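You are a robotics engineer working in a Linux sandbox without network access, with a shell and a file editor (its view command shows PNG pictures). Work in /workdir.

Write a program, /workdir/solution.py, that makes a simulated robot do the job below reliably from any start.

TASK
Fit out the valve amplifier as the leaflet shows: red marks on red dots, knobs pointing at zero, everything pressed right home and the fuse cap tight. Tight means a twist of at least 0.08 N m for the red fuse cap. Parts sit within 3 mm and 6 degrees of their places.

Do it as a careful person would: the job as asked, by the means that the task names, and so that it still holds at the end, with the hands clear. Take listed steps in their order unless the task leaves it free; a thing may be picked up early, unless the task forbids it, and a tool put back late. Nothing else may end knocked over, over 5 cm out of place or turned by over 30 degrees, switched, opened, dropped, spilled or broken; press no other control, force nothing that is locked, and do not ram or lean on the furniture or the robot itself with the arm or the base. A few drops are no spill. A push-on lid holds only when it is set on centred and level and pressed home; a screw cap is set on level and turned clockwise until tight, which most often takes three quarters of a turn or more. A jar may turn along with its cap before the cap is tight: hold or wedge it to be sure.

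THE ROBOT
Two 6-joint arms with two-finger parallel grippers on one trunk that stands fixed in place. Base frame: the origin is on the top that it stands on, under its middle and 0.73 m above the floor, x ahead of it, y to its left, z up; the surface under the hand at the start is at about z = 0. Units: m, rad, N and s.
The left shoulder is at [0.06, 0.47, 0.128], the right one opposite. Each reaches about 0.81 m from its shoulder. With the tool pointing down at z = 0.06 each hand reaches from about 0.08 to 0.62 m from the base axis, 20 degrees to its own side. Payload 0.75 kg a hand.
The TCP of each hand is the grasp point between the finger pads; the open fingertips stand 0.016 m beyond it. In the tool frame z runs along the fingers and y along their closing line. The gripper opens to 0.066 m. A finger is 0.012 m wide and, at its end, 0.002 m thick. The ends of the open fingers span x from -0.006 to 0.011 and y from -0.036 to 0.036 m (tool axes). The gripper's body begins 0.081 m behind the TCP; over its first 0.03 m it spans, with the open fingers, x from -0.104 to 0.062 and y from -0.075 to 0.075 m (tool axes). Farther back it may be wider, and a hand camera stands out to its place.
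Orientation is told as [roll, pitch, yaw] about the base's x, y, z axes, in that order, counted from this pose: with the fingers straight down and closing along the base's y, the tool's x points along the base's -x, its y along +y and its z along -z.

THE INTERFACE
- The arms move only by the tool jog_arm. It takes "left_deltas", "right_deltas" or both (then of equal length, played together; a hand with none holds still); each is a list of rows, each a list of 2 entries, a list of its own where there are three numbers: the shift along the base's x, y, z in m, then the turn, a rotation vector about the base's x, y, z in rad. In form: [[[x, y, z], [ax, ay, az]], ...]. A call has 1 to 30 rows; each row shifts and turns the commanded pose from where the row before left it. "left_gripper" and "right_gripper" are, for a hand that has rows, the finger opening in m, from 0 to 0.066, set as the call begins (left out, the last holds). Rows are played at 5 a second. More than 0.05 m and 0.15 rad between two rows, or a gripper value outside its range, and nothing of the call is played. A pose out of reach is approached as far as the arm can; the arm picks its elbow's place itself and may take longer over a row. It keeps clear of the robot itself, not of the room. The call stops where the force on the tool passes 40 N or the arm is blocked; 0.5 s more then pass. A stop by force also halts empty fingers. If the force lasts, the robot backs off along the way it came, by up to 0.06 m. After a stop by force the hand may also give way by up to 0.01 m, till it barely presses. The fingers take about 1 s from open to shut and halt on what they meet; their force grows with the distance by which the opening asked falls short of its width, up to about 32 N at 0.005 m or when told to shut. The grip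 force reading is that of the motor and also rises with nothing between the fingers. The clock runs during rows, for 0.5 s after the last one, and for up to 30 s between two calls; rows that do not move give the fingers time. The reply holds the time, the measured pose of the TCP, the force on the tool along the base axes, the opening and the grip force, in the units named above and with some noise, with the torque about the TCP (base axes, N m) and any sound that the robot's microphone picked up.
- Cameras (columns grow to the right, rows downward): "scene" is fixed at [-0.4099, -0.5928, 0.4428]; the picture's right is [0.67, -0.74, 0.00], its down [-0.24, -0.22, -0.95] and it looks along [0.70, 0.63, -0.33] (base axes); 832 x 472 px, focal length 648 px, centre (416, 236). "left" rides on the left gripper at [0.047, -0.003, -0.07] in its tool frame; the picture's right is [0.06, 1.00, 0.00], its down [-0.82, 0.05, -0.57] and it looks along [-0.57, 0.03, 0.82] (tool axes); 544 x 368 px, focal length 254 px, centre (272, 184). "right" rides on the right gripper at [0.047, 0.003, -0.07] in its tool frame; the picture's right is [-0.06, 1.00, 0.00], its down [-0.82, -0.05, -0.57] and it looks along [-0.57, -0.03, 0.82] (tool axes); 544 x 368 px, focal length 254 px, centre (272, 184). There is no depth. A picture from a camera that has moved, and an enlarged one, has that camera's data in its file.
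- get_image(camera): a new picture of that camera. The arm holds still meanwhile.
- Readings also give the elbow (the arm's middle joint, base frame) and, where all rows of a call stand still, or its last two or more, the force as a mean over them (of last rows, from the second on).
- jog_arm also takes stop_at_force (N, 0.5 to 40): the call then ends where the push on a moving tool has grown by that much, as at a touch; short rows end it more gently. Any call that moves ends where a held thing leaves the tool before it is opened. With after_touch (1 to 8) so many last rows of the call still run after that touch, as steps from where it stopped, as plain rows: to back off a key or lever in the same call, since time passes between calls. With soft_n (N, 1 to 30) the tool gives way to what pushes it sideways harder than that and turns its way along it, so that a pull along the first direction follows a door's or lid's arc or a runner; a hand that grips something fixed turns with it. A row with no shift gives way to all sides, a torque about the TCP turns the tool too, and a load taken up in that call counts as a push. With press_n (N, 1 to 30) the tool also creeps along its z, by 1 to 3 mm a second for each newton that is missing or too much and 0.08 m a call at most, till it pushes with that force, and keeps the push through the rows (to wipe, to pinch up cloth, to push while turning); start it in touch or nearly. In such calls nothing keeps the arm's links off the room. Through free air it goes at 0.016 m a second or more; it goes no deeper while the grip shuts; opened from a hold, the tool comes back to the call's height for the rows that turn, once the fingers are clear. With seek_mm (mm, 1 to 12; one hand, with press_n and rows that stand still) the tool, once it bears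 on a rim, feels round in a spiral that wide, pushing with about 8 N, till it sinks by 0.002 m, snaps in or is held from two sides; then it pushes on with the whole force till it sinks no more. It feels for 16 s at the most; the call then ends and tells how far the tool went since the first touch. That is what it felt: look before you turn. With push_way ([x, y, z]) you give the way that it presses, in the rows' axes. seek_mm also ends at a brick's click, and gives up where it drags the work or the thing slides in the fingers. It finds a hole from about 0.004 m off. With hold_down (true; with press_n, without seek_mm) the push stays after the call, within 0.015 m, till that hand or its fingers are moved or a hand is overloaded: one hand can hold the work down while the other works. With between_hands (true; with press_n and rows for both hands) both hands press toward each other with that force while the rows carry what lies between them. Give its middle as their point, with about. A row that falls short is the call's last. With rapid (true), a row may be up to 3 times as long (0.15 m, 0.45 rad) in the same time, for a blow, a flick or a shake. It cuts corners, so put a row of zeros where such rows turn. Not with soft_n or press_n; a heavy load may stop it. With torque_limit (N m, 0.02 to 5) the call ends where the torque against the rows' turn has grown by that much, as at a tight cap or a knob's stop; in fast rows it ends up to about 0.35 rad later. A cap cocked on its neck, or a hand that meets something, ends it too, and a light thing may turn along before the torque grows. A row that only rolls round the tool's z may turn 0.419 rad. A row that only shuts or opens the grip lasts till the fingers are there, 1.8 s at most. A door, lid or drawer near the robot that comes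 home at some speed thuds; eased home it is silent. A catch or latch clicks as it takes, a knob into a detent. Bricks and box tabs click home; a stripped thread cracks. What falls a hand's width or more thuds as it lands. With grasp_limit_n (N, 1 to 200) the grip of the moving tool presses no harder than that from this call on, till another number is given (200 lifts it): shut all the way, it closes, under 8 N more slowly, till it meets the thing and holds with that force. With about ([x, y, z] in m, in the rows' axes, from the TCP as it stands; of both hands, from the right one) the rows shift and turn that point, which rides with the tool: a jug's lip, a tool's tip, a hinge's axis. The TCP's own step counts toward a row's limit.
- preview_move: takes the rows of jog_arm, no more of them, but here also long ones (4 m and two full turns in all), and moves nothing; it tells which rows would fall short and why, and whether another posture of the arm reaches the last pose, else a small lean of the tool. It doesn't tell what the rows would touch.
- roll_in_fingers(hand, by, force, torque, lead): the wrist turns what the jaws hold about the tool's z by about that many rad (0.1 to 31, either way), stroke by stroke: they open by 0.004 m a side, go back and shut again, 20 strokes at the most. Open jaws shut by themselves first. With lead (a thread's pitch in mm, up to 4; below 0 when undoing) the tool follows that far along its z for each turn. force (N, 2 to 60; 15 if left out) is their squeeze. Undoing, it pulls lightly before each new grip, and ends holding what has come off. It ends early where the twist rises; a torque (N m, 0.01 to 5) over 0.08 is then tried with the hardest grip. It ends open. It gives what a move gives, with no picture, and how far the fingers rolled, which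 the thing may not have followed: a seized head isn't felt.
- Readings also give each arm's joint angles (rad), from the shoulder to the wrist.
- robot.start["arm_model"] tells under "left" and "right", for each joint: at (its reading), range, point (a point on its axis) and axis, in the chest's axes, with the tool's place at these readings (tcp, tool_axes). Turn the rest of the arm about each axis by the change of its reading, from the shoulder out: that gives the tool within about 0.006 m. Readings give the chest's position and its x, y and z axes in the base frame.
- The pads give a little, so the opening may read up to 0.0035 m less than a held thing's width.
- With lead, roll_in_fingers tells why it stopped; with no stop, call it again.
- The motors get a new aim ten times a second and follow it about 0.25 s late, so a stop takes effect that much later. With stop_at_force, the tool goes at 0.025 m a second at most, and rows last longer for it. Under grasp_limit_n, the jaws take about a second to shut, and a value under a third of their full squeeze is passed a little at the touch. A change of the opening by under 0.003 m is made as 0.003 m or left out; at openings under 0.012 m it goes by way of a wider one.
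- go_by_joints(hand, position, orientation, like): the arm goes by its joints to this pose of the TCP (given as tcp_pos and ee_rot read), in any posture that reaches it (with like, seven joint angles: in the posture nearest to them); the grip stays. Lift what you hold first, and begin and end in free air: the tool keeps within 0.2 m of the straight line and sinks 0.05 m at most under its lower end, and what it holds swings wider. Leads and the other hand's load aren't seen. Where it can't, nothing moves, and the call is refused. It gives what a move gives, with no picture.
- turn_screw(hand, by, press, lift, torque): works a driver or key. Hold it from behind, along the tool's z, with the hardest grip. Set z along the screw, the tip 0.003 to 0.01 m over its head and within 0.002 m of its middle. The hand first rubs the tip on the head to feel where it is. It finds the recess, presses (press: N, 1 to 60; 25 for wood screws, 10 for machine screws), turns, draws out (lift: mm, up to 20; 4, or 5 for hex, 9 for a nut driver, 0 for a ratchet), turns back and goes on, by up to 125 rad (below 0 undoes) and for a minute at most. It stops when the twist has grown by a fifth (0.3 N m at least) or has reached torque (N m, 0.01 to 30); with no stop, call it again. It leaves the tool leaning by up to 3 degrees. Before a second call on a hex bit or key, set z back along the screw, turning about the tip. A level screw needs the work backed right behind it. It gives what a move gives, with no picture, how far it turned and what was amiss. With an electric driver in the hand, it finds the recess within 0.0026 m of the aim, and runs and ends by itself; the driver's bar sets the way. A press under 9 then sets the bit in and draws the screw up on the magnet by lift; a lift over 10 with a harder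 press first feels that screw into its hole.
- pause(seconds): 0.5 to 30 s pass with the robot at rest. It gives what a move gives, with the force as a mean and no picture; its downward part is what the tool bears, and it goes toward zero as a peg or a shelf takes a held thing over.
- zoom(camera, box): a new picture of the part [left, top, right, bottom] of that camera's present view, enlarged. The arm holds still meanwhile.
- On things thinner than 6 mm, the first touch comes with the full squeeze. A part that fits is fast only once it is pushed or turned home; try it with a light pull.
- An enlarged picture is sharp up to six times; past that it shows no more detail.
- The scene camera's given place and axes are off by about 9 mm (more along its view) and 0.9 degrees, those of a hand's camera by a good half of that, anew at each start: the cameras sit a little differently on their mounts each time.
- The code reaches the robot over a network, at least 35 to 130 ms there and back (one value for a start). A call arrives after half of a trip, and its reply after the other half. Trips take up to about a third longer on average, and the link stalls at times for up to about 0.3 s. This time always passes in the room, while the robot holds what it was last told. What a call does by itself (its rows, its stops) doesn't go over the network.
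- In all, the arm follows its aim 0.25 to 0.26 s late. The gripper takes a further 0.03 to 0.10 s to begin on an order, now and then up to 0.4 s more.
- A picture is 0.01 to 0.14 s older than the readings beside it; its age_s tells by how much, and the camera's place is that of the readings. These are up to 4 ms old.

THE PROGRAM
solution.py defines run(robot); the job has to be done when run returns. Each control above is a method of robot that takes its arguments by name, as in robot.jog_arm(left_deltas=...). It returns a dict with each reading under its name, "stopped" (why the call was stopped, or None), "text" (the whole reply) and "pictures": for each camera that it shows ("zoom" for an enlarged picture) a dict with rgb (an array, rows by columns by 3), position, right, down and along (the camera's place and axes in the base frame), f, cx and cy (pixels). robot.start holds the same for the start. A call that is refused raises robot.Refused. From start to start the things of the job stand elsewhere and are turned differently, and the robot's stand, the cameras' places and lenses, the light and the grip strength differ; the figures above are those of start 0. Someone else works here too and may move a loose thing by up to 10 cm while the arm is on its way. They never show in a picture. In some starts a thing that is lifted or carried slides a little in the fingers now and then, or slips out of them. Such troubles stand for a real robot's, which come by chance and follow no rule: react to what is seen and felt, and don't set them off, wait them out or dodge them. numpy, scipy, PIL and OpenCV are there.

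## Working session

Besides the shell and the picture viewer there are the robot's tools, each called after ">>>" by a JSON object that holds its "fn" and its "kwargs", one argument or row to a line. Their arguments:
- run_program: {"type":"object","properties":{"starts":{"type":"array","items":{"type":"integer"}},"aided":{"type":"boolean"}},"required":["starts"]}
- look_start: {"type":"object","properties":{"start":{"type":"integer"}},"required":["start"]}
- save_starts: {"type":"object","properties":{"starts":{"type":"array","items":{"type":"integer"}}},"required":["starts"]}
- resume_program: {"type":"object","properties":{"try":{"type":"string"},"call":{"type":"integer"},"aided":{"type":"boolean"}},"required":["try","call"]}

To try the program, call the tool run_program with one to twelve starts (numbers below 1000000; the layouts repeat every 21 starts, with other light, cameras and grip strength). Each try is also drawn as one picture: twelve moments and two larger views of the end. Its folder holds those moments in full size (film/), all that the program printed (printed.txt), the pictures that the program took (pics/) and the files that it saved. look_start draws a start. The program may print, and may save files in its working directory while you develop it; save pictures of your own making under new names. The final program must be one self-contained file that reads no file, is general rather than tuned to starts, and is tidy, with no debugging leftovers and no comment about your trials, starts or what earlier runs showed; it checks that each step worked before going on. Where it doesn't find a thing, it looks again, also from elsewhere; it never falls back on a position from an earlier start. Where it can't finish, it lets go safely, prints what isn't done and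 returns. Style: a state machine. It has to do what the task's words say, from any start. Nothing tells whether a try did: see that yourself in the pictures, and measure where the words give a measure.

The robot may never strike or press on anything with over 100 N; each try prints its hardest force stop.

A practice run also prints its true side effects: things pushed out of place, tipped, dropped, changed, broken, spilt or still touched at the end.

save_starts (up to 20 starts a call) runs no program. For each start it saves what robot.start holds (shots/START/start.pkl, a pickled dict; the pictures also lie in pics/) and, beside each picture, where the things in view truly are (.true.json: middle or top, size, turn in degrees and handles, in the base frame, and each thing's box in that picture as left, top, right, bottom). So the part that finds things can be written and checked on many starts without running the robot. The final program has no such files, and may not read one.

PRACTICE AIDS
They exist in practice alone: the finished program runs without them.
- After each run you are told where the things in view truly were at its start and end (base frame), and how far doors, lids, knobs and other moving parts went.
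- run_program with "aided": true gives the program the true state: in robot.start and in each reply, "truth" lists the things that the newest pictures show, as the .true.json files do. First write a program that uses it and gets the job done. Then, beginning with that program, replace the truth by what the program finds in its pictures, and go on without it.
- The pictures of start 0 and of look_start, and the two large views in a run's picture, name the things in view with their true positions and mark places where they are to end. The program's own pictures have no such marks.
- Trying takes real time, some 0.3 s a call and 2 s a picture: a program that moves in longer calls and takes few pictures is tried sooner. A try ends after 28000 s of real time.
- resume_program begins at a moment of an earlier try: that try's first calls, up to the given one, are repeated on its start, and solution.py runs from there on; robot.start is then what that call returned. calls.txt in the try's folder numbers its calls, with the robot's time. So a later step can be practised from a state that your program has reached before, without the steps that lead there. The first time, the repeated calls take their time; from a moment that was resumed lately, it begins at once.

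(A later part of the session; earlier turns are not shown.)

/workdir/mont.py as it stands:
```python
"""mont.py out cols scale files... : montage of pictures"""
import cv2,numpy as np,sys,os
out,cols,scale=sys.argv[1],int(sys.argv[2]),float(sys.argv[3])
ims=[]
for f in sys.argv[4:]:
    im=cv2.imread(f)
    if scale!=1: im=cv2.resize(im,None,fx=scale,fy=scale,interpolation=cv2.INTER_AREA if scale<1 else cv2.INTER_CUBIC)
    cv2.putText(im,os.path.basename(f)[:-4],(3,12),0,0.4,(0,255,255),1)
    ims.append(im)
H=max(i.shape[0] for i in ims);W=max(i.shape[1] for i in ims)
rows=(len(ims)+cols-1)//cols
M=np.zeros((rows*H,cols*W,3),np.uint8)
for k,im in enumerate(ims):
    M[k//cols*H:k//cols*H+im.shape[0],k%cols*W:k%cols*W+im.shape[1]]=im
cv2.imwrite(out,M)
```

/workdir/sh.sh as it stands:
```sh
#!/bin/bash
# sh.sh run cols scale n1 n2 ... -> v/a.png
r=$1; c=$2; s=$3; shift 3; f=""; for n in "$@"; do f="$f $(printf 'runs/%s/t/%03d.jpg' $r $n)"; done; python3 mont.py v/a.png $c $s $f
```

```bash
cd /workdir; sed -n 421,424p runs/027_start36/calls.txt | cut -c1-400; ./sh.sh 027_start36 3 0.9 86 88 90 7 8 9; ls runs/027_start36/ runs/027_start36/film | head -30
```

```text
421 620.1 s jog_arm
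422 622.1 s jog_arm
423 623.9 s jog_arm
424 626.3 s jog_arm
runs/027_start36/:
calls.pkl
calls.txt
cp
film
film.png
log.txt
pics
printed.txt
records.pkl
solution.py
t

runs/027_start36/film:
00_0s.png
01_44s.png
02_67s.png
03_106s.png
04_153s.png
05_238s.png
06_298s.png
07_416s.png
08_570s.png
09_751s.png
10_839s.png
11_887s.png
```

View /workdir/v/a.png

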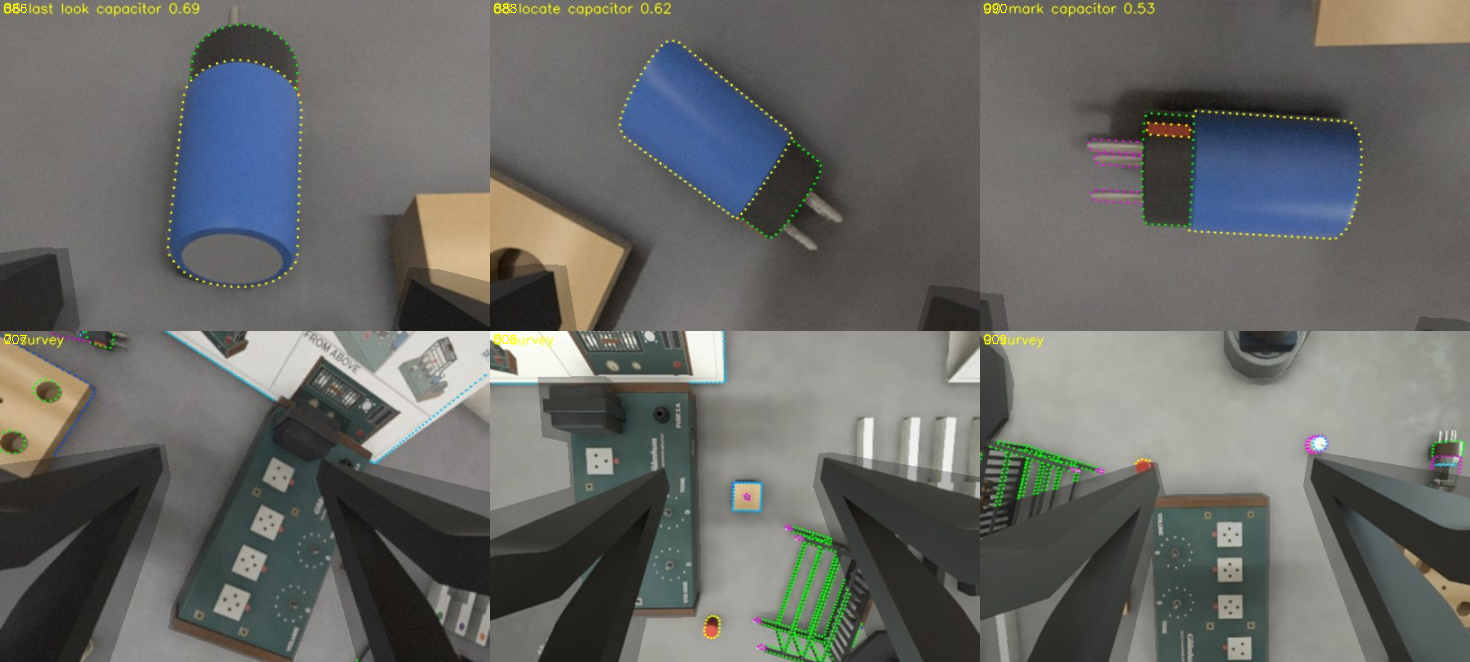

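```bash
cd /workdir && ls && wc -l src/*.py
```

```text
__pycache__
bak
build.py
core.py
dev_full.py
exp
lg.py
mont.py
pics
runs
sh.sh
shots
solution.py
src
st.py
start0
v
    34 src/00_head.py
     2 src/01_trace.py
   117 src/10_geometry.py
    59 src/20_kinematics.py
   296 src/30_arm.py
   169 src/40_space.py
    97 src/50_view.py
   150 src/52_chassis.py
   104 src/54_shapes.py
   145 src/56_fitting.py
   216 src/58_things.py
    60 src/60_looking.py
    93 src/62_examining.py
   132 src/64_finding.py
   191 src/70_cell.py
   166 src/74_planning.py
   173 src/80_handling.py
   218 src/84_inserting.py
    85 src/86_screwing.py
   230 src/90_job.py
  2737 total
```

```bash
cd /workdir && cat src/90_job.py
```

```text
# ------------------------------------------------------------------------------------------------
# The job as a state machine. Each state does one thing, checks it, and names the next state.
# ------------------------------------------------------------------------------------------------

SETBACKS_PER_STEP = 10
SEATED = 1.5 * MM
# A picture that makes no sense can also fail in the arithmetic.
FAULTS = Setback, ValueError, IndexError, cv2.error


class State(Enum):
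    CALIBRATE = auto()
    FIND_CHASSIS = auto()
    SURVEY = auto()
    CHOOSE = auto()
    LOCATE = auto()
    TAKE = auto()
    CARRY = auto()
    SET_DOWN = auto()
    ALIGN = auto()
    PRESS = auto()
    SCREW = auto()
    CHECK = auto()
    PRESS_HOME = auto()
    RECOVER = auto()
    FINISH = auto()
    END = auto()


class Job:
    """Setbacks and set-downs are counted for each step, fumbles since a part was last taken or chosen."""

    def __init__(self, robot):
        self.cell = Cell(robot)
        self.steps = list(STEPS)
        self.state = State.CALIBRATE
        self.calibrated = self.surveyed = False
        self.setbacks = self.set_downs = self.fumbles = 0
        self.thing = self.plan = self.insertion = self.error = None

    def run(self):
        while self.state is not State.END:
            trace("state", job=self)
            try:
                self.state = getattr(self, self.state.name.lower())()
            except FAULTS as setback:
                self.note(setback)
                self.state = State.RECOVER if self.setbacks <= SETBACKS_PER_STEP else State.FINISH

    def note(self, setback):
        print(f"{self.state.name}: {setback}")
        trace("setback", setback=setback, job=self)
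        self.setbacks += 1
        self.fumbles += 1
        self.cell.unrest = min(0.4 * self.setbacks, 1.6)
        self.surveyed &= not isinstance(setback, Missing)

    # Getting to know the cell

    def calibrate(self):
        self.cell.calibrate()
        self.calibrated = True
        return State.SURVEY

    def find_chassis(self):
        cell = self.cell
        arm = cell.other(cell.holder) if cell.holder else cell.nearest(place(cell.chassis))
        cell.park(cell.other(arm))
        cell.find_chassis(arm, CALIBRATED)
        return State.CHOOSE

    def survey(self):
        self.cell.survey()
        kinds = [thing.kind for thing in self.cell.things]
        wanted = [step.kind for step in STEPS] + [VALVE_BLOCK, FUSE_BLOCK, LEAFLET]
        lacking = [kind for kind in wanted if kinds.count(kind) < wanted.count(kind)]
        if lacking and self.setbacks < 2:
            raise Missing(lacking[0])
        self.surveyed, self.fumbles = True, 0
        return State.CHOOSE

    # Getting a part to its place

    def choose(self):
        cell = self.cell
        if not self.steps:
            return State.FINISH
        if cell.holder:
            self.plan = Plan(cell, self.thing, self.steps[0])
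            return State.CARRY if self.surveyed and self.fumbles < 3 else State.SET_DOWN
        if self.insertion and self.thing.home is not None:
            self.insertion.chassis = cell.chassis
            self.insertion.watch()
            return State.CHECK
        if self.fumbles >= 3 and self.thing in cell.loose(self.steps[0].kind):
            raise cell.refute(self.thing)
        if not self.surveyed:
            return State.SURVEY
        things = cell.loose(self.steps[0].kind)
        if not things:
            raise Missing(self.steps[0].kind)
        self.thing = things[cell.varied(np.array([0.2 * lean(thing.pose) for thing in things])).argmin()]
        return State.LOCATE

    def locate(self):
        cell, thing = self.cell, self.thing
        blocks = cell.loose(VALVE_BLOCK) if thing.kind in PLUG_INS and not upright(thing.pose) else []
        for target in [*blocks, thing]:
            arm = cell.nearest(target.middle)
            cell.park(cell.other(arm))
            view = locate(cell, arm, target)
        if thing.kind is not self.steps[0].kind:
            return State.CHOOSE
        if thing.kind.shape.marks:
            find_mark(cell, arm, thing, view)
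        if upright(thing.pose) and not thing.turn_known:
            raise Setback(f"the mark of the {thing.kind.name} does not show")
        return State.TAKE

    def take(self):
        self.plan = Plan(self.cell, self.thing, self.steps[0])
        arm, grip = self.plan.choose_grip()
        take(self.cell, arm, self.thing, grip)
        self.fumbles = 0
        return State.CARRY

    def carry(self):
        home = self.plan.choose_home(self.cell.holder)
        if home is None:
            return State.SET_DOWN
        self.insertion = Insertion(self.cell, self.cell.holder, home)
        self.insertion.arrive()
        return State.ALIGN

    def set_down(self):
        arm, self.fumbles = self.cell.holder, 0
        rest = self.plan.choose_rest(arm, in_the_open=not self.surveyed)
        if rest is None:
            raise Setback(f"there is no place for the {self.thing.kind.name} as it is held")
        set_down(self.cell, arm, rest)
        self.set_downs += 1
        if self.set_downs > 4:
            raise Setback(f"the {self.thing.kind.name} has been set down again and again")
        return State.CHOOSE

    # Fitting it

    def align(self):
        self.insertion.align()
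        return State.PRESS

    def press(self):
        insertion, arm = self.insertion, self.insertion.arm
        if not insertion.press():
            insertion.lift()
            return State.ALIGN
        self.thing.home = insertion.home
        let_go(self.cell, arm)
        self.cell.set_chassis(self.cell.chassis)
        return State.CHECK

    def screw(self):
        screw_tight(self.cell, self.thing, max(self.error[2, 3], 0))
        self.insertion.presses += 1
        self.insertion.watch()
        return State.CHECK

    def check(self):
        insertion, kind = self.insertion, self.thing.kind
        self.error = error = insertion.inspect()
        insertion.looks += 1
        if error is None and not insertion.snapped:
            if insertion.looks >= 3:
                self.insertion = None
                raise self.cell.refute(self.thing)
            raise Setback(f"the {kind.name} does not show in its place")
        if kind is CAP and not insertion.presses:
            return State.SCREW
        seated = error is None or error[2, 3] < SEATED
        if insertion.presses < 2 and not (seated and (insertion.snapped or insertion.presses or kind is FUSE)):
            return State.SCREW if kind is CAP else State.PRESS_HOME
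        if not seated and error[2, 3] > 2 * SEATED:
            print(f"Not done: the {kind.name} stands {error[2, 3] / MM:.0f} mm proud.")
        trace("done", job=self)
        self.steps.pop(0)
        self.thing = self.insertion = None
        self.setbacks = self.set_downs = self.fumbles = self.cell.unrest = 0
        return State.CHOOSE

    def press_home(self):
        self.insertion.press_home(max(self.error[2, 3], 0))
        self.insertion.watch()
        return State.CHECK

    # Setbacks, and the end

    def recover(self):
        """Frees both hands from what they touch, and forgets a part that has slipped out."""
        cell = self.cell
        for arm in cell.arms:
            if arm.has_lost_hold():
                cell.things.remove(arm.held)
                arm.held, self.surveyed = None, False
            if cell.room(arm) < 0.015:
                if not arm.held and arm.gap < MM:
                    arm.set_gap(arm.opening + 0.012)
                arm.back_off(UP if arm.held else -arm.tool[:3, 2])
        return State.FIND_CHASSIS if self.calibrated else State.CALIBRATE

    def finish(self):
        cell = self.cell
        for action in [self.recover, self.put_away, *(partial(cell.park, arm) for arm in cell.arms)]:
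            for _ in range(3):
                try:
                    action()
                    break
                except FAULTS as setback:
                    self.note(setback)
        print("Not done: " + ", ".join(step.kind.name for step in self.steps) if self.steps else "All parts are fitted.")
        return State.END

    def put_away(self):
        """Sets a part that is still held down wherever it can rest."""
        arm = self.cell.holder
        if arm:
            set_down(self.cell, arm, self.plan.last_rest(arm))


def run(robot):
    Job(robot).run()
```

```bash
cd /workdir && cat src/80_handling.py && cat exp/h2.py
```

```text
# ------------------------------------------------------------------------------------------------
# Looking closely, taking and setting down
# ------------------------------------------------------------------------------------------------

def close_look(cell, arm, thing, margin=0.02):
    """A picture enlarged round a thing at rest."""
    corners = moved(thing.pose, np.vstack([solid.balls()[:, :3] for solid in thing.kind.solids]))
    view = arm.look(corners, margin)
    return view.without(arm.carried().bodies) if arm.held else view


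def go_and_look(cell, arm, thing, tilts, liking=None):
    """Looks at a thing from close by; liking rates the directions (from the thing) to look from."""
    distance = max(0.2, 2.0 * length(np.ptp(thing.kind.shape.corners, axis=0)))
    joints, far, tilt, azimuth = vantages(arm, thing.middle, distance * np.array([1, 1.3]), DEG * np.array(tilts))
    if not len(joints):
        raise Setback(f"the {arm.name} camera cannot get at the {thing.kind.name}")
    points = moved(thing.pose, thing.kind.balls[:, :3])
    points = points[points[:, 2] > floor_under(thing)][::max(1, len(points) // 12)]
    costs = 0.12 * travel(arm.joints, joints) + far - 2 * cell.sees(arm, joints, points, thing).mean(1)
    costs += tilt if liking is None else -liking(-pointing(azimuth, tilt, 0)[:, :3, 2])
    cell.go_to_best(arm, joints, costs)
    return close_look(cell, arm, thing, 0.03)


def locate(cell, arm, thing):
    """Finds the thing's pose from close by, and tells it from its look-alike; returns the view."""
    tilts = (5, 20, 35, 50) if floor_under(thing) < 0 else (25, 35) if thing.kind is FUSE else (45, 55)
    view = go_and_look(cell, arm, thing, tilts)
    radius = min(0.012 + thing.kind.size / 6, 0.028)
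    fit = find_near([view], thing.kind, thing.middle, radius)
    for other in cell.loose(LOOK_ALIKES.get(thing.kind))[:1]:
        rival = find_near([view], other.kind, thing.middle, radius)
        trace("rival", score=rival.score)
        if rival.score > max(fit.score + 0.03, GOOD_FIT):
            thing.kind, other.kind, fit = other.kind, thing.kind, rival
    trace("locate", view=view, thing=thing, fit=fit)
    if fit.score < GOOD_FIT:
        raise cell.refute(thing)
    thing.pose = fit.pose
    return view


def find_mark(cell, arm, thing, view):
    """Finds how a part is turned about its axis, from as many sides as it takes.

    If the mark does not show, it is taken to be on the side that was seen least.
    """
    shape, turns = thing.kind.shape, circle(36)
    facing = place(thing.pose @ turn("z", turns), [0, -1, 0]) - place(thing.pose)
    unseen = np.ones(len(facing))
    for attempt in range(4):
        if attempt:
            view = go_and_look(cell, arm, thing, (20, 35, 50, 60),
                               lambda ways: 4 * (ways @ facing.T > 0.45) @ unseen / unseen.sum())
        body = fit_resting([view], thing, WIDE_REACHES[:3], 4 * MM)
        turned = Thing(thing.kind, best_turn([view], shape, body.pose, floor_under(thing)))
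        fit = fit_resting([view], turned, (2 * MM, 1.2 * MM), marks=True)
        trace("mark", view=view, thing=thing, fit=fit)
        thing.turn_known = mark_shown(fit, shape)
        if thing.turn_known:
            thing.pose = fit.pose
            return
        unseen *= 1 - 0.9 * np.clip(2 * facing @ unit(place(view.pose) - thing.middle), 0, 1)
    thing.pose = thing.pose @ turn("z", turns[unseen.argmax()])


def way_in(tool):
    """Tool poses on the way from the stand-off to the given one."""
    return tool @ shift(-UP * np.linspace(STAND_OFF, 0, 5)[:, None])


def last_look(cell, arm, thing):
    """The pose of a thing as the hand that is about to take it sees it."""
    view = close_look(cell, arm, thing, 0.012)
    fit = fit_resting([view], thing, WIDE_REACHES[:3], 4 * MM)
    trace("last look", view=view, thing=thing, fit=fit)
    if fit.score < GOOD_FIT:
        raise Setback(f"the {thing.kind.name} does not show before the fingers")
    return fit.pose


def take(cell, arm, thing, grip):
    """Takes hold of a thing at rest, after a last look from just before it, and lifts it."""
    cell.park(cell.other(arm))
    for _ in range(3):
        stand_off = way_in(thing.pose @ grip.pose)[:1]
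        cell.go(arm, arm.reach(stand_off)[0], cell.free_gap(arm, thing, stand_off, grip.gap, WIDE_OPEN))
        expected, thing.pose = thing.pose, last_look(cell, arm, thing)
        if length(place(thing.pose) - place(expected)) < 6 * MM:
            break
    target = thing.pose @ grip.pose
    onward, gap = target[:3, 2], cell.free_gap(arm, thing, way_in(target), grip.gap, grip.width + 0.024)
    arm.set_gap(gap)
    arm.line(shift(-onward * 0.03) @ target)
    arm.settle(shift(-onward * 0.03) @ target, onward, tolerance=(gap - grip.width) / 6, tries=2)
    arm.line(target, 0.15)
    arm.settle(target, onward, tolerance=1.2 * MM, tries=2)
    arm.set_gap(0.0)
    trace("closed", arm=arm, thing=thing, grip=grip, target=target, gap=gap)
    if not grip.width - 6 * MM < arm.opening < grip.width + 3 * MM:
        arm.set_gap(gap)
        raise Setback(f"the fingers did not close on the {thing.kind.name}")
    arm.held, arm.grip = thing, replace(grip, pose=inverse(thing.pose) @ arm.tool)
    arm.back_off(UP)
    update_hold(arm)


def update_hold(arm):
    """Finds with the hand's own camera how the part sits in the fingers; returns whether it has stayed."""
    thing = arm.carried()
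    if arm.has_lost_hold():
        raise Setback(f"the {thing.kind.name} slipped out of the fingers")
    view = arm.look(moved(thing.pose, thing.kind.balls[:, :3]), 0.01)
    fit = fit_held([view], thing, arm.grip, (2.5 * MM, 1.5 * MM, MM), slack=0.1)
    slid = fit_held([view], thing, arm.grip, WIDE_REACHES)
    trace("slid", score=slid.score, kept=fit.score)
    if slid.score > fit.score + 0.08:
        fit = slid
    if fit.score < PLAIN_FIT:
        wide = arm.look()
        swung = search_held(wide, thing, arm.grip)
        stayed = fit_held([wide], Thing(thing.kind, fit.pose), arm.grip, (1.5 * MM, MM), slack=0.1)
        trace("swung", view=wide, thing=thing, fit=swung, stayed=stayed.score)
        if swung.score > stayed.score + 0.12:
            fit = swung
    trace("held", view=view, thing=thing, fit=fit, arm=arm)
    if fit.score < GOOD_FIT:
        return True
    arm.grip.pose = inverse(fit.pose) @ arm.tool
    corners = thing.kind.shape.corners
    return length(moved(fit.pose, corners) - moved(thing.pose, corners)).max() < 8 * MM


def check_hold(arm):
    if not update_hold(arm):
        raise Setback(f"the {arm.held.kind.name} has slid in the fingers")


def let_go(cell, arm):
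    """Opens the fingers and draws them back."""
    thing, arm.held = arm.carried(), None
    arm.set_gap(cell.free_gap(arm, thing, arm.tool[None], arm.grip.gap, arm.grip.width + 0.02))
    arm.back_off(-arm.tool[:3, 2])


def set_down(cell, arm, rest):
    """Sets the held part down in a resting pose; one that stops on the rim of a block's hole feels for it."""
    thing, spare = arm.held, 5 * MM
    in_block = upright(rest) and thing.kind in PLUG_INS
    rest = rest @ shift(-PINS_MIDDLE * in_block)
    cell.park(cell.other(arm))
    cell.go(arm, arm.reach(shift(UP * STAND_OFF) @ rest @ arm.grip.pose))
    check_hold(arm)
    feet = moved(inverse(arm.grip.pose), thing.kind.tips if upright(rest) else [thing.kind.shape.middle])
    above = shift(UP * (in_block * thing.kind.depth + spare)) @ rest @ arm.grip.pose
    arm.line(above, 0.15)
    arm.settle(above, -UP, feet)
    trace("above rest", arm=arm, thing=thing, rest=rest)

    def lower():
        distance = arm.carried().pose[2, 3] - rest[2, 3] + spare
        return arm.push(-UP, distance, feet.mean(0), lambda _: 4.0) - spare

    height = lower()
    if in_block and height > spare:
        arm.seek(-UP, 5)
        height = lower()
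    if height > spare or in_block and height < 0.7 * MM - spare:
        arm.back_off(UP)
        raise Missing(VALVE_BLOCK) if in_block else Setback(f"the {thing.kind.name} met something on its way down")
    let_go(cell, arm)
    thing.pose = shift(np.append(place(thing.pose)[:2] - place(rest)[:2], 0)) @ rest
import sys,os; sys.path[:0]=['/workdir','/workdir/exp']
os.environ.setdefault('OMP_NUM_THREADS','1'); os.environ.setdefault('OPENBLAS_NUM_THREADS','1')
import core
from core import *
from dev import *
import copyreg, traceback, resource, builtins
cv2.setNumThreads(1)
NAMES={'small valve':SMALL_VALVE,'large valve':LARGE_VALVE,'blue can capacitor':CAPACITOR,'red fuse cap':CAP,'large cream knob':LARGE_KNOB,'small cream knob':SMALL_KNOB,'valve guard':GUARD,'beech valve block':VALVE_BLOCK,'beech fuse block':FUSE_BLOCK,'ceramic fuse':FUSE,'leaflet':LEAFLET}
TRUE={k.name:n for n,k in NAMES.items()}
COL={'dark':(0,255,0),'bright':(0,200,255),'red':(255,255,0),'blue':(255,255,0),'wood':(0,80,255),'cream':(255,0,255),'any':(255,0,255)}
class T: n=0; robot=None; f=None; base=0; job=None; seen={}; marks=[]; handled=None
KINDS={k.name:k for k in NAMES.values()}
def kind_named(n): return KINDS[n]
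copyreg.pickle(Kind,lambda k:(kind_named,(k.name,)))
def link_from(r,snaps): l=Link.__new__(Link); l.snaps=snaps; l.readings=r; return l
copyreg.pickle(Link,lambda l:(link_from,(slim(l.readings),l.snaps)))
def ncall(): return len(T.robot.calls)+T.base
def now(): return '[%d|%.0f]'%(ncall(),T.robot.t)
def n6(pose): x=numbers(pose); return np.r_[x[:3]*1000,np.degrees(x[3:])].round(1)
def shot(v,tag,things=(),label='',chassis=None,floor=-1):
    im=np.ascontiguousarray((255*(v.rgb/255)**0.75*(0.75+0.25*v.free[...,None])).astype(np.uint8))
    def dot(p,c,r=0.7): cv2.circle(im,(int(p[0]*16),int(p[1]*16)),int(r*16),c,-1,cv2.LINE_AA,4)
    for pieces,pose in things:
        L=outline(v,pieces,pose,2*MM if len(things)==1 else 5*MM,floor=floor)
        for p,o in zip(L.pixels,L.owners): dot(p,COL[pieces[o].look])
    if chassis is not None:
        for p in v.project(moved(chassis,SPOT_PLACES)):
            if abs(p).max()<2000: dot(p,(255,128,0))
    T.n+=1; cv2.putText(im,'%d %s %s'%(T.n,tag,label),(3,14),0,0.5,(255,255,0),1,cv2.LINE_AA)
    os.makedirs('t',exist_ok=True); cv2.imwrite('t/%03d.jpg'%T.n,im[...,::-1],[1,88]); return T.n
def keep(**k):
    if T.f is None: T.f=open('records.pkl','wb')
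    pickle.dump(dict(k,call=ncall(),truth=dict(T.robot.truth)),T.f); T.f.flush()
def true_rel(kind,home):
    """true pose of the part against its home: mm x y z, yaw, tilt"""
    tr=T.robot.truth
    if TRUE[kind.name] not in tr or 'amplifier chassis' not in tr: return ''
    c=tr['amplifier chassis'][0]; C=on_table(*c['centre'][:2],np.radians(c['yaw'])); want=place(home,kind.shape.middle)
    t=min(tr[TRUE[kind.name]],key=lambda t:length(place(inverse(C),t['centre'])-want))
    return 'TRUE %s yaw %.0f tilt %.0f'%(((place(inverse(C),t['centre'])-want)*1000).round(0),np.degrees(wrapped(np.radians(t['yaw']-c['yaw']))),t['tilt'])
def hook(name,k,r):
    if name in('jog_arm',) and (r.get('stopped') or r.get('heard')): P(now(),'!!',r.get('stopped') or '',r.get('heard') or '')
    j=T.job; busy=TRUE[j.thing.kind.name] if j and j.thing else None
    if j and j.cell.holder: T.handled=busy
    if name not in('start','get_image','zoom'): return
    for n,ts in T.robot.fresh.items():
        if 'key' in n: continue
        old=T.seen.setdefault(n,[]); used=set()
        dist=lambda t,o: length(np.subtract(t['centre'],o['centre']))+0.0008*abs(np.degrees(wrapped(np.radians(t['yaw']-o['yaw']))))
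        for t in sorted(ts,key=lambda t:min([dist(t,o) for o in old]+[9])):
            d=[dist(t,o)+9*(i in used) for i,o in enumerate(old)]
            if len(old)<(2 if n=='small valve' else 1) and (not d or min(d)>0.02): used.add(len(old)); old.append(t); continue
            i=int(np.argmin(d)); used.add(i); mine=n==T.handled
            if d[i]>0.0035 and not mine: P(now(),'MOVED',n,old[i]['centre'],old[i]['yaw'],old[i]['tilt'],'->',t['centre'],t['yaw'],t['tilt'])
            if d[i]>0.0035 or mine: old[i]=t
        if n==T.handled and not j.cell.holder and not j.insertion and j.state is State.LOCATE: T.handled=None
def trace(tag,**k):
    if 'fit' in k:
        f,th=k['fit'],k['thing']; views=k.get('views') or [k['view']]
        pieces=th.kind.shape.pieces if len(f.support)==len(th.kind.shape.pieces) else th.kind.shape.body
        ns=[shot(v,tag,[(pieces,f.pose)],'%s %.2f'%(th.kind.name,f.score),chassis=k.get('chassis')) for v in views]
        arm=k.get('arm')
        keep(tag=tag,n=ns,views=[pack(v) for v in views],kind=th.kind.name,prior=th.pose,pose=f.pose,score=f.score,grip=arm and arm.grip and vars(arm.grip).copy(),chassis=k.get('chassis'))
        extra=''
        if 'error' in k:
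            extra=' marks %s ERR %s %s'%(T.marks[-2:],n6(k['error']@shift(UP*th.kind.shape.corners[:,2].min()*(tag=='measure'))),true_rel(th.kind,T.job.insertion.home))
        if tag=='mark': i=len(th.kind.shape.body); extra=' mark %.2f %.0f'%(f.support[i],f.amount[i]*1000)
        if tag=='swung': extra=' (stayed %.2f)'%k['stayed']
        if tag=='held': extra=' (slid %.2f kept %.2f)'%T.slid
        P(now(),tag,ns,th.kind.name,'%.2f'%f.score,'d',n6(inverse(th.pose)@f.pose),extra)
    elif tag=='seek':
        a=k['arm']
        if k['before']: T.tool=a.tool
        else: P(now(),'SEEK moved',((place(a.tool)-place(T.tool))*1000).round(1),np.degrees(rotation_vector(a.tool@inverse(T.tool))).round(1))
    elif tag=='slid': T.slid=(k['score'],k['kept'])
    elif tag=='marks': T.marks=T.marks[-1:]+[k['count']]
    elif tag=='push':
        a=k['arm']; P('   push F%.0f left %.1f'%(k['force'],k['left']*1000),(k['miss']*1000).round(1),a.reading('wrist_force'),k['reply']['stopped'] or '',k['reply'].get('heard') or '')
    elif tag=='grip':
        g=k['grip']; z=g.pose[:3,2]; P(now(),'grip',k['arm'].name,'cost %.2f h%.0f w%.0f tilt %.0f eye'%(k['cost'],place(g.pose,UP*g.back)[2]*1000,g.width*1000,np.degrees(np.arccos(-z[2]))),(place(g.pose@k['arm'].mount)*1000).round())
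    elif tag=='closed':
        a=k['arm']; P(now(),'closed %.1f gap %.0f F %.1f miss'%(a.opening*1000,k['gap']*1000,a.reading('finger_force')),n6(inverse(k['target'])@a.tool))
    elif tag=='above rest':
        a=k['arm']; P(now(),tag,n6(inverse(k['rest'])@a.carried().pose))
    elif tag=='state':
        j=k['job']; os.makedirs('cp',exist_ok=True); pickle.dump(j,open('cp/%d.pkl'%ncall(),'wb')); P(now(),'==',j.state.name,j.steps[0].kind.name if j.steps else '','cpu %.0f'%time.process_time())
    elif tag=='setback':
        e=k['setback']; tb=traceback.extract_tb(e.__traceback__)
        P(now(),'SETBACK',k['job'].state.name,type(e).__name__,e,'|',' '.join('%s:%d'%(f.name,f.lineno) for f in tb[1:]))
    elif tag=='done':
        j=k['job']; P(now(),'DONE',j.thing.kind.name,'legs',j.set_downs+1,'snapped',j.insertion.snapped,'presses',j.insertion.presses,'tries',j.insertion.tries,true_rel(j.thing.kind,j.thing.home))
    elif tag=='chassis':
        c=T.robot.truth.get('amplifier chassis'); P(now(),tag,k['arm'].name,k['count'],None if k['chassis'] is None else n6(k['chassis']),c and (c[0]['centre'],c[0]['yaw']))
    elif tag=='identify': P('   identify',[q.name for q in k['kinds']],np.sort(k['scores'],1)[:,::-1][:,:4].round(2).tolist())
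    elif tag=='survey':
        c=k['cell']; ns=[shot(v,tag,[(t.kind.shape.body,t.pose) for t in c.things]) for v in k['views']]
        keep(tag=tag,n=ns,views=[pack(v) for v in k['views']],chassis=c.chassis,things=[(t.kind.name,t.pose,t.home) for t in c.things]); o=[]
        for th in c.things:
            tr=[np.array(t['centre']) for t in T.seen.get(TRUE[th.kind.name],[])]
            if th.home is None: o.append('%s %s'%(th.kind.name,'%.0f'%(min(length(th.middle-x) for x in tr)*1000) if tr else (th.middle*1000).round()))
        P(now(),tag,ns[0],ns[-1],'; '.join(o),'clutter',len(c.clutter))
    else: P(now(),tag,' '.join('%s=%s'%(a,round(float(b),3) if isinstance(b,(float,np.floating)) else b) for a,b in k.items()))
core.trace=trace
core.print=lambda *a: P(now(),'PRINT',*a) if a[0].startswith(('Not','All')) else None
def finish(robot):
    robot.get_image(camera='scene')
    a=T.job.cell.arms
    for arm in a: arm.look()
    P(now(),'END cpu %.0f rss %.0f'%(time.process_time(),resource.getrusage(0).ru_maxrss/1024))
    for s in STEPS: P('   FINAL',s.kind.name,true_rel(s.kind,s.home))
@guarded
def full(robot):
    T.robot=robot; robot.hook=hook; hook('start',{},robot.start); T.job=Job(robot); T.job.run(); finish(robot)
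def resumed(run,call,prepare=None):
    @guarded
    def go(robot):
        T.robot=robot; T.base=call; robot.hook=hook
        T.job=j=pickle.load(open('/workdir/runs/%s/cp/%d.pkl'%(run,call),'rb')); j.cell.link.robot=robot
        if prepare: prepare(j)
        j.run(); finish(robot)
    return go
def custom(run,call,f):
    @guarded
    def go(robot):
        T.robot=robot; T.base=call; robot.hook=hook
        T.job=j=pickle.load(open('/workdir/runs/%s/cp/%d.pkl'%(run,call),'rb')); j.cell.link.robot=robot
        f(j)
    return go
def start_number(): return int(os.getcwd().split('start')[-1].split('_')[0])
def part(steps_for):
    @guarded
    def go(robot):
        T.robot=robot; robot.hook=hook; hook('start',{},robot.start); T.job=Job(robot); T.job.steps=steps_for(start_number()); T.job.run(); finish(robot)
    return go
```

```bash
cd /workdir && cat src/30_arm.py
```

```text
# ------------------------------------------------------------------------------------------------
# One arm with its gripper and camera. The joints are soft and stick, so every move leads the
# motors' aim by the sag and the friction, and exact moves are corrected on the readings.
# ------------------------------------------------------------------------------------------------

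WIDE_OPEN = 0.066
STAND_OFF = 0.06
STICKING = np.array([4.0, 9.0, 7.5, 3.0, 3.5, 5.0]) * 1e-3
COMPLIANCE = np.array([6.5, 5.0, 5.0, 8.0, 10.0, 60.0]) * 1e-3
SAG_PER_LEVER = np.array([[0, 25, 0, 0, 0, 0], [0, 32, 37, 0, 0, 0], [0, 0, 0, 88, 60, 0]]) * 1e-3
ROW_SHIFT, ROW_TURN, ROWS_PER_CALL = 0.046, 0.138, 30
MOST_FORCE = 34.0
STILL_ROW = [[0.0, 0.0, 0.0], [0.0, 0.0, 0.0]]


def camera_pose(picture):
    left, _, right = np.linalg.svd(np.array([picture[key] for key in ("right", "down", "along")]).T)
    pose = shift(picture["position"])
    pose[:3, :3] = left @ right
    return pose


class Link:
    """The robot's controls, with the newest readings and the count of parts heard to snap home."""

    def __init__(self, robot):
        self.robot = robot
        self.readings = robot.start
        self.snaps = 0

    def call(self, control, **arguments):
        try:
            reply = getattr(self.robot, control)(**arguments)
        except self.robot.Refused as refusal:
            raise Setback(f"{control} was refused: {refusal}") from refusal
        if "left_tcp_pos" in reply:
            self.readings = reply
        self.snaps += ("snap" in str(reply.get("heard"))) - ("pop" in str(reply.get("heard")))
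        return reply


class Arm:
    def __init__(self, link, name):
        self.link, self.name, self.side = link, name, SIDES[name]
        self.offsets = np.zeros(6)
        self.lead = np.zeros(6)
        self.gap = WIDE_OPEN
        self.held = self.grip = None
        self.refused = []
        picture = link.robot.start["pictures"][name]
        self.mount = self.given_mount = inverse(self.read_pose()) @ camera_pose(picture)
        self.size = np.array(picture["rgb"].shape[1::-1])
        self.focal = picture["f"]

    # Readings

    def reading(self, key):
        return np.array(self.link.readings[f"{self.name}_{key}"], float)

    def read_pose(self):
        pose = shift(self.reading("tcp_pos"))
        pose[:3, :3] = Rotation.from_euler("xyz", self.reading("ee_rot")).as_matrix()
        return pose @ turn("y", np.pi)

    def read_joints(self):
        """The motors' angles; the tool's pose gives them with more digits than their own reading."""
        rough = self.reading("joint angles")[[0, 1, 3, 4, 5, 6]] * [-self.side, 1, 1, -self.side, 1, -self.side]
        fine = solve_joints(self.side, self.read_pose(), 1 if rough[4] >= 0 else -1)
        return fine if np.all(np.abs(fine - rough) < 0.01) else rough

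    @property
    def joints(self):
        return self.read_joints() + self.offsets

    @property
    def tool(self):
        return tool_pose(self.side, self.joints)

    @property
    def opening(self):
        return float(self.reading("opening"))

    # What it holds

    def carried(self):
        """The held thing, with its pose brought up to date."""
        self.held.pose = self.tool @ inverse(self.grip.pose)
        return self.held

    @property
    def load(self):
        """The held thing as balls in the tool's frame."""
        return None if self.held is None else np.column_stack(placed_balls(inverse(self.grip.pose), self.held.kind.balls))

    def has_lost_hold(self):
        """Whether the fingers have shut on nothing; with a very thin thing their opening does not tell."""
        return bool(self.held and self.grip.width > 4 * MM and self.opening < max(self.grip.width - 0.012, 1.2 * MM))

    # Reach

    def solve(self, tools, margin=0.0):
        """The joints for tool pose(s), NaN where out of reach or within the margin of a limit."""
        joints = solve_joints(self.side, tools)
        return np.where(self.leeway(joints)[..., None] >= margin, joints, np.nan)

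    def leeway(self, joints):
        """How far the joints are from their limits and from postures that the robot has refused."""
        motors = joints - self.offsets
        return np.min([np.minimum(motors - JOINT_LOW, JOINT_HIGH - motors).min(-1),
                       *(length(joints - posture) - 0.15 for posture in self.refused)], 0)

    def within_range(self, joints):
        return np.clip(joints, JOINT_LOW + self.offsets + 0.1, JOINT_HIGH + self.offsets - 0.1)

    # Motion

    def sag(self, joints):
        frames = link_poses(self.side, joints)
        masses = place(frames[2]), place(frames[3]), place(frames[5], UP * HAND / 2)
        return -sum(per_lever * jacobian(self.side, joints, point)[..., 2, :]
                    for per_lever, point in zip(SAG_PER_LEVER, masses))

    def aim_for(self, joints, lead):
        return tool_pose(self.side, joints - self.offsets - self.sag(joints) + lead)

    def leads_for(self, path):
        """By how much the aim has to lead the joints along a path, against their friction."""
        leads = [self.lead]
        for step in np.diff(path, axis=0):
            leads.append(np.clip(leads[-1] + 4 * step, -STICKING, STICKING))
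        return np.array(leads)

    def plan_rows(self, path, pace):
        """Rows that run through the joint path, easing in and out, and the aim's lead at their end."""
        path = np.vstack([self.joints, path])
        steps = np.maximum(1, np.ceil(np.abs(np.diff(path, axis=0)).max(1) / 0.02)).astype(int)
        dense = np.vstack([np.linspace(a, b, n, endpoint=False) for a, b, n in zip(path, path[1:], steps)]
                          + [path[-1]])
        leads = self.leads_for(dense)
        aims = self.aim_for(dense, leads)
        effort = np.maximum(length(np.diff(place(aims), axis=0)) / ROW_SHIFT,
                            length(rotation_vector(aims[1:] @ inverse(aims[:-1]))) / ROW_TURN)
        effort = np.maximum(effort, np.abs(np.diff(dense, axis=0)).max(1) / 0.25)
        progress = np.concatenate([[0], np.cumsum(effort + 1e-9)])
        speeds = np.ones(int(progress[-1] / pace + 2.0))
        speeds[[0, -1]] = 0.5
        marks = np.concatenate([[0], np.cumsum(speeds)]) * progress[-1] / speeds.sum()
        table = np.hstack([dense, leads])
        samples = np.array([np.interp(marks, progress, column) for column in table.T]).T
        return self.rows_through(self.aim_for(samples[:, :6], samples[:, 6:])), leads[-1]

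    @staticmethod
    def rows_through(aims):
        shifts = np.diff(place(aims), axis=0)
        turns = rotation_vector(aims[1:] @ inverse(aims[:-1]))
        return [[a.tolist(), b.tolist()] for a, b in zip(shifts, turns)]

    def jog(self, rows, gap=None, **options):
        if gap is not None:
            self.gap = float(np.clip(gap, 0, WIDE_OPEN))
            options[f"{self.name}_gripper"] = self.gap
        return self.link.call("jog_arm", **{f"{self.name}_deltas": rows}, **options)

    def can_follow(self, path):
        """Whether the robot's own check lets the whole path through."""
        rows, _ = self.plan_rows(path, 1.0)
        merged = []
        for chunk in np.array_split(np.array(rows), min(len(rows), ROWS_PER_CALL)):
            swing = np.eye(4)
            for vector in chunk[:, 1]:
                swing = motion([0, 0, 0, *vector]) @ swing
            merged.append([chunk[:, 0].sum(0).tolist(), rotation_vector(swing).tolist()])
        reply = self.link.call("preview_move", **{f"{self.name}_deltas": merged})
        return "fall short" not in reply["text"]

    def play(self, rows, gap=None):
        """Plays rows in free air; a stop or a row that falls short is a setback."""
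        for first in range(0, len(rows), ROWS_PER_CALL):
            reply = self.jog(rows[first:first + ROWS_PER_CALL], gap)
            if reply["stopped"] or "out of reach" in reply["text"]:
                self.lead = np.zeros(6)
                raise Setback(f"the {self.name} arm was held up: {reply['stopped'] or 'out of reach'}")

    def follow(self, path, pace=1.0, gap=None):
        rows, self.lead = self.plan_rows(path, pace)
        self.play(rows, gap)

    def reach(self, tools):
        """The joints for tool pose(s) that have to be in reach."""
        joints = self.solve(tools, margin=-0.012)
        if not np.isfinite(joints).all():
            raise Setback(f"the {self.name} arm cannot reach that far")
        return joints

    def line(self, tool, pace=0.25, gap=None):
        """Takes the tool along a straight line."""
        self.follow(self.reach(between(self.tool, tool, 8)[1:]), pace, gap)

    def back_off(self, way, distance=STAND_OFF):
        """Takes the tool that way, as far as is in reach."""
        joints = self.solve(shift(np.linspace(0, distance, 9)[1:, None] * way) @ self.tool, margin=-0.012)
        path = list(itertools.takewhile(lambda posture: np.isfinite(posture[0]), joints))
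        if path:
            self.follow(path, 0.2)

    def rates(self, joints, way):
        """How fast the joints turn (rad/m) while the tool goes that way."""
        return np.linalg.solve(jacobian(self.side, joints, place(tool_pose(self.side, joints))), [*way, 0, 0, 0])

    def lead_along(self, joints, way):
        """The lead that keeps the joints going while the tool goes that way."""
        return STICKING * np.clip(self.rates(joints, way) / 0.3, -1, 1)

    def settle(self, target, onward, points=((0, 0, 0),), tolerance=0.7 * MM, tries=4):
        """Brings points of the tool's frame to where the target pose puts them.

        Each try backs off a little and comes in again the way that the tool is to go on, so the
        joints stick alike each time and the error that was read can be taken off.
        """
        goal = self.reach(target)
        sweep = np.outer([-2, -2, -0.8, 0.1, 0.7, 1, 1], np.where(self.rates(goal, onward) < 0, -STICKING, STICKING))
        for _ in range(tries):
            misses = moved(self.tool, points) - moved(target, points)
            if length(misses - 0.6 * np.outer(misses @ onward, onward)).max() < tolerance:
                break
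            start, aims = self.aim_for(self.joints, self.lead), self.aim_for(goal, sweep)
            self.lead = sweep[-1]
            self.play(self.rows_through(np.concatenate([between(start, aims[0], 3)[:-1], aims])))

    def push(self, way, distance, point, limit):
        """Takes the tool straight along the way; the point, in its frame, is where it may meet something.

        Where it is held up, the aim is led by as much as the soft joints give under a force along
        the way alone, till something snaps home or the force has grown by limit(distance left).
        Returns the distance left.
        """
        target, left = shift(way * distance) @ self.tool, distance
        aim, force, felt, snaps = self.aim_for(self.joints, self.lead), 0.0, [], self.link.snaps
        while left > 0.6 * MM:
            pose = shift(-way * max(left - 2.5 * MM, 0)) @ target
            goal = self.reach(pose)
            torques = jacobian(self.side, goal, place(pose, point))[:3].T @ way * force
            aim, last = self.aim_for(goal, self.lead_along(goal, way) + COMPLIANCE * torques), aim
            reply = self.jog(self.rows_through(between(last, aim, 3)))
            left, before = (place(target, point) - place(self.tool, point)) @ way, left
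            felt.append(-self.reading("wrist_force") @ way)
            trace("push", arm=self, force=force, left=left, miss=numbers(inverse(shift(place(target, point))) @ self.tool @ inverse(target) @ shift(place(target, point))), reply=reply)
            if reply["stopped"]:
                self.lead = np.zeros(6)
                return left
            if before - left < MM:
                most = min(min(felt[:2]) + limit(left), MOST_FORCE)
                if self.link.snaps > snaps or felt[-1] > most or force > limit(left) + 6:
                    break
                force += 2.5
            elif before - left > 4 * MM:
                force = max(force - 2.5, 0.0)
        self.lead = solve_joints(self.side, aim) - self.read_joints() + self.sag(self.joints)
        self.relax(way)
        return left

    def relax(self, way):
        """Takes the force off after a push."""
        lead = self.lead_along(self.joints, way) / 2
        self.jog(self.rows_through(between(self.aim_for(self.joints, self.lead), self.aim_for(self.joints, lead), 4)))
        self.lead = lead

    def seek(self, way, reach_mm):
        """Feels round, pushing along the way, till what the hand holds sinks into its hole."""
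        trace("seek", arm=self, before=True)
        self.jog([STILL_ROW] * 3, press_n=10, seek_mm=reach_mm, push_way=way.tolist())
        trace("seek", arm=self, before=False)
        self.lead = np.zeros(6)

    def set_gap(self, gap, **options):
        return self.jog([STILL_ROW] * 4, gap, **options)

    # Camera

    def look(self, points=None, margin=0.0):
        """A picture, enlarged round the points if there are any."""
        if points is None:
            return View(self.link.call("get_image", camera=self.name)["pictures"][self.name], self)
        local = moved(inverse(self.tool @ self.mount), points)
        depth = np.maximum(local[:, 2:], 0.02)
        pixels = self.size / 2 + self.focal * local[:, :2] / depth
        room = self.focal * margin / depth
        low = np.clip((pixels - room).min(0), 0, self.size)
        high = np.clip((pixels + room).max(0), 0, self.size)
        share = np.clip(((high - low) / self.size).max(), 1 / 5, 1)
        if share > 0.9:
            return self.look()
        half = self.size * share / 2
        middle = np.clip((low + high) / 2, half, self.size - half)
        box = np.round([*(middle - half), *(middle + half)]).astype(int).tolist()
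        return View(self.link.call("zoom", camera=self.name, box=box)["pictures"]["zoom"], self)
```

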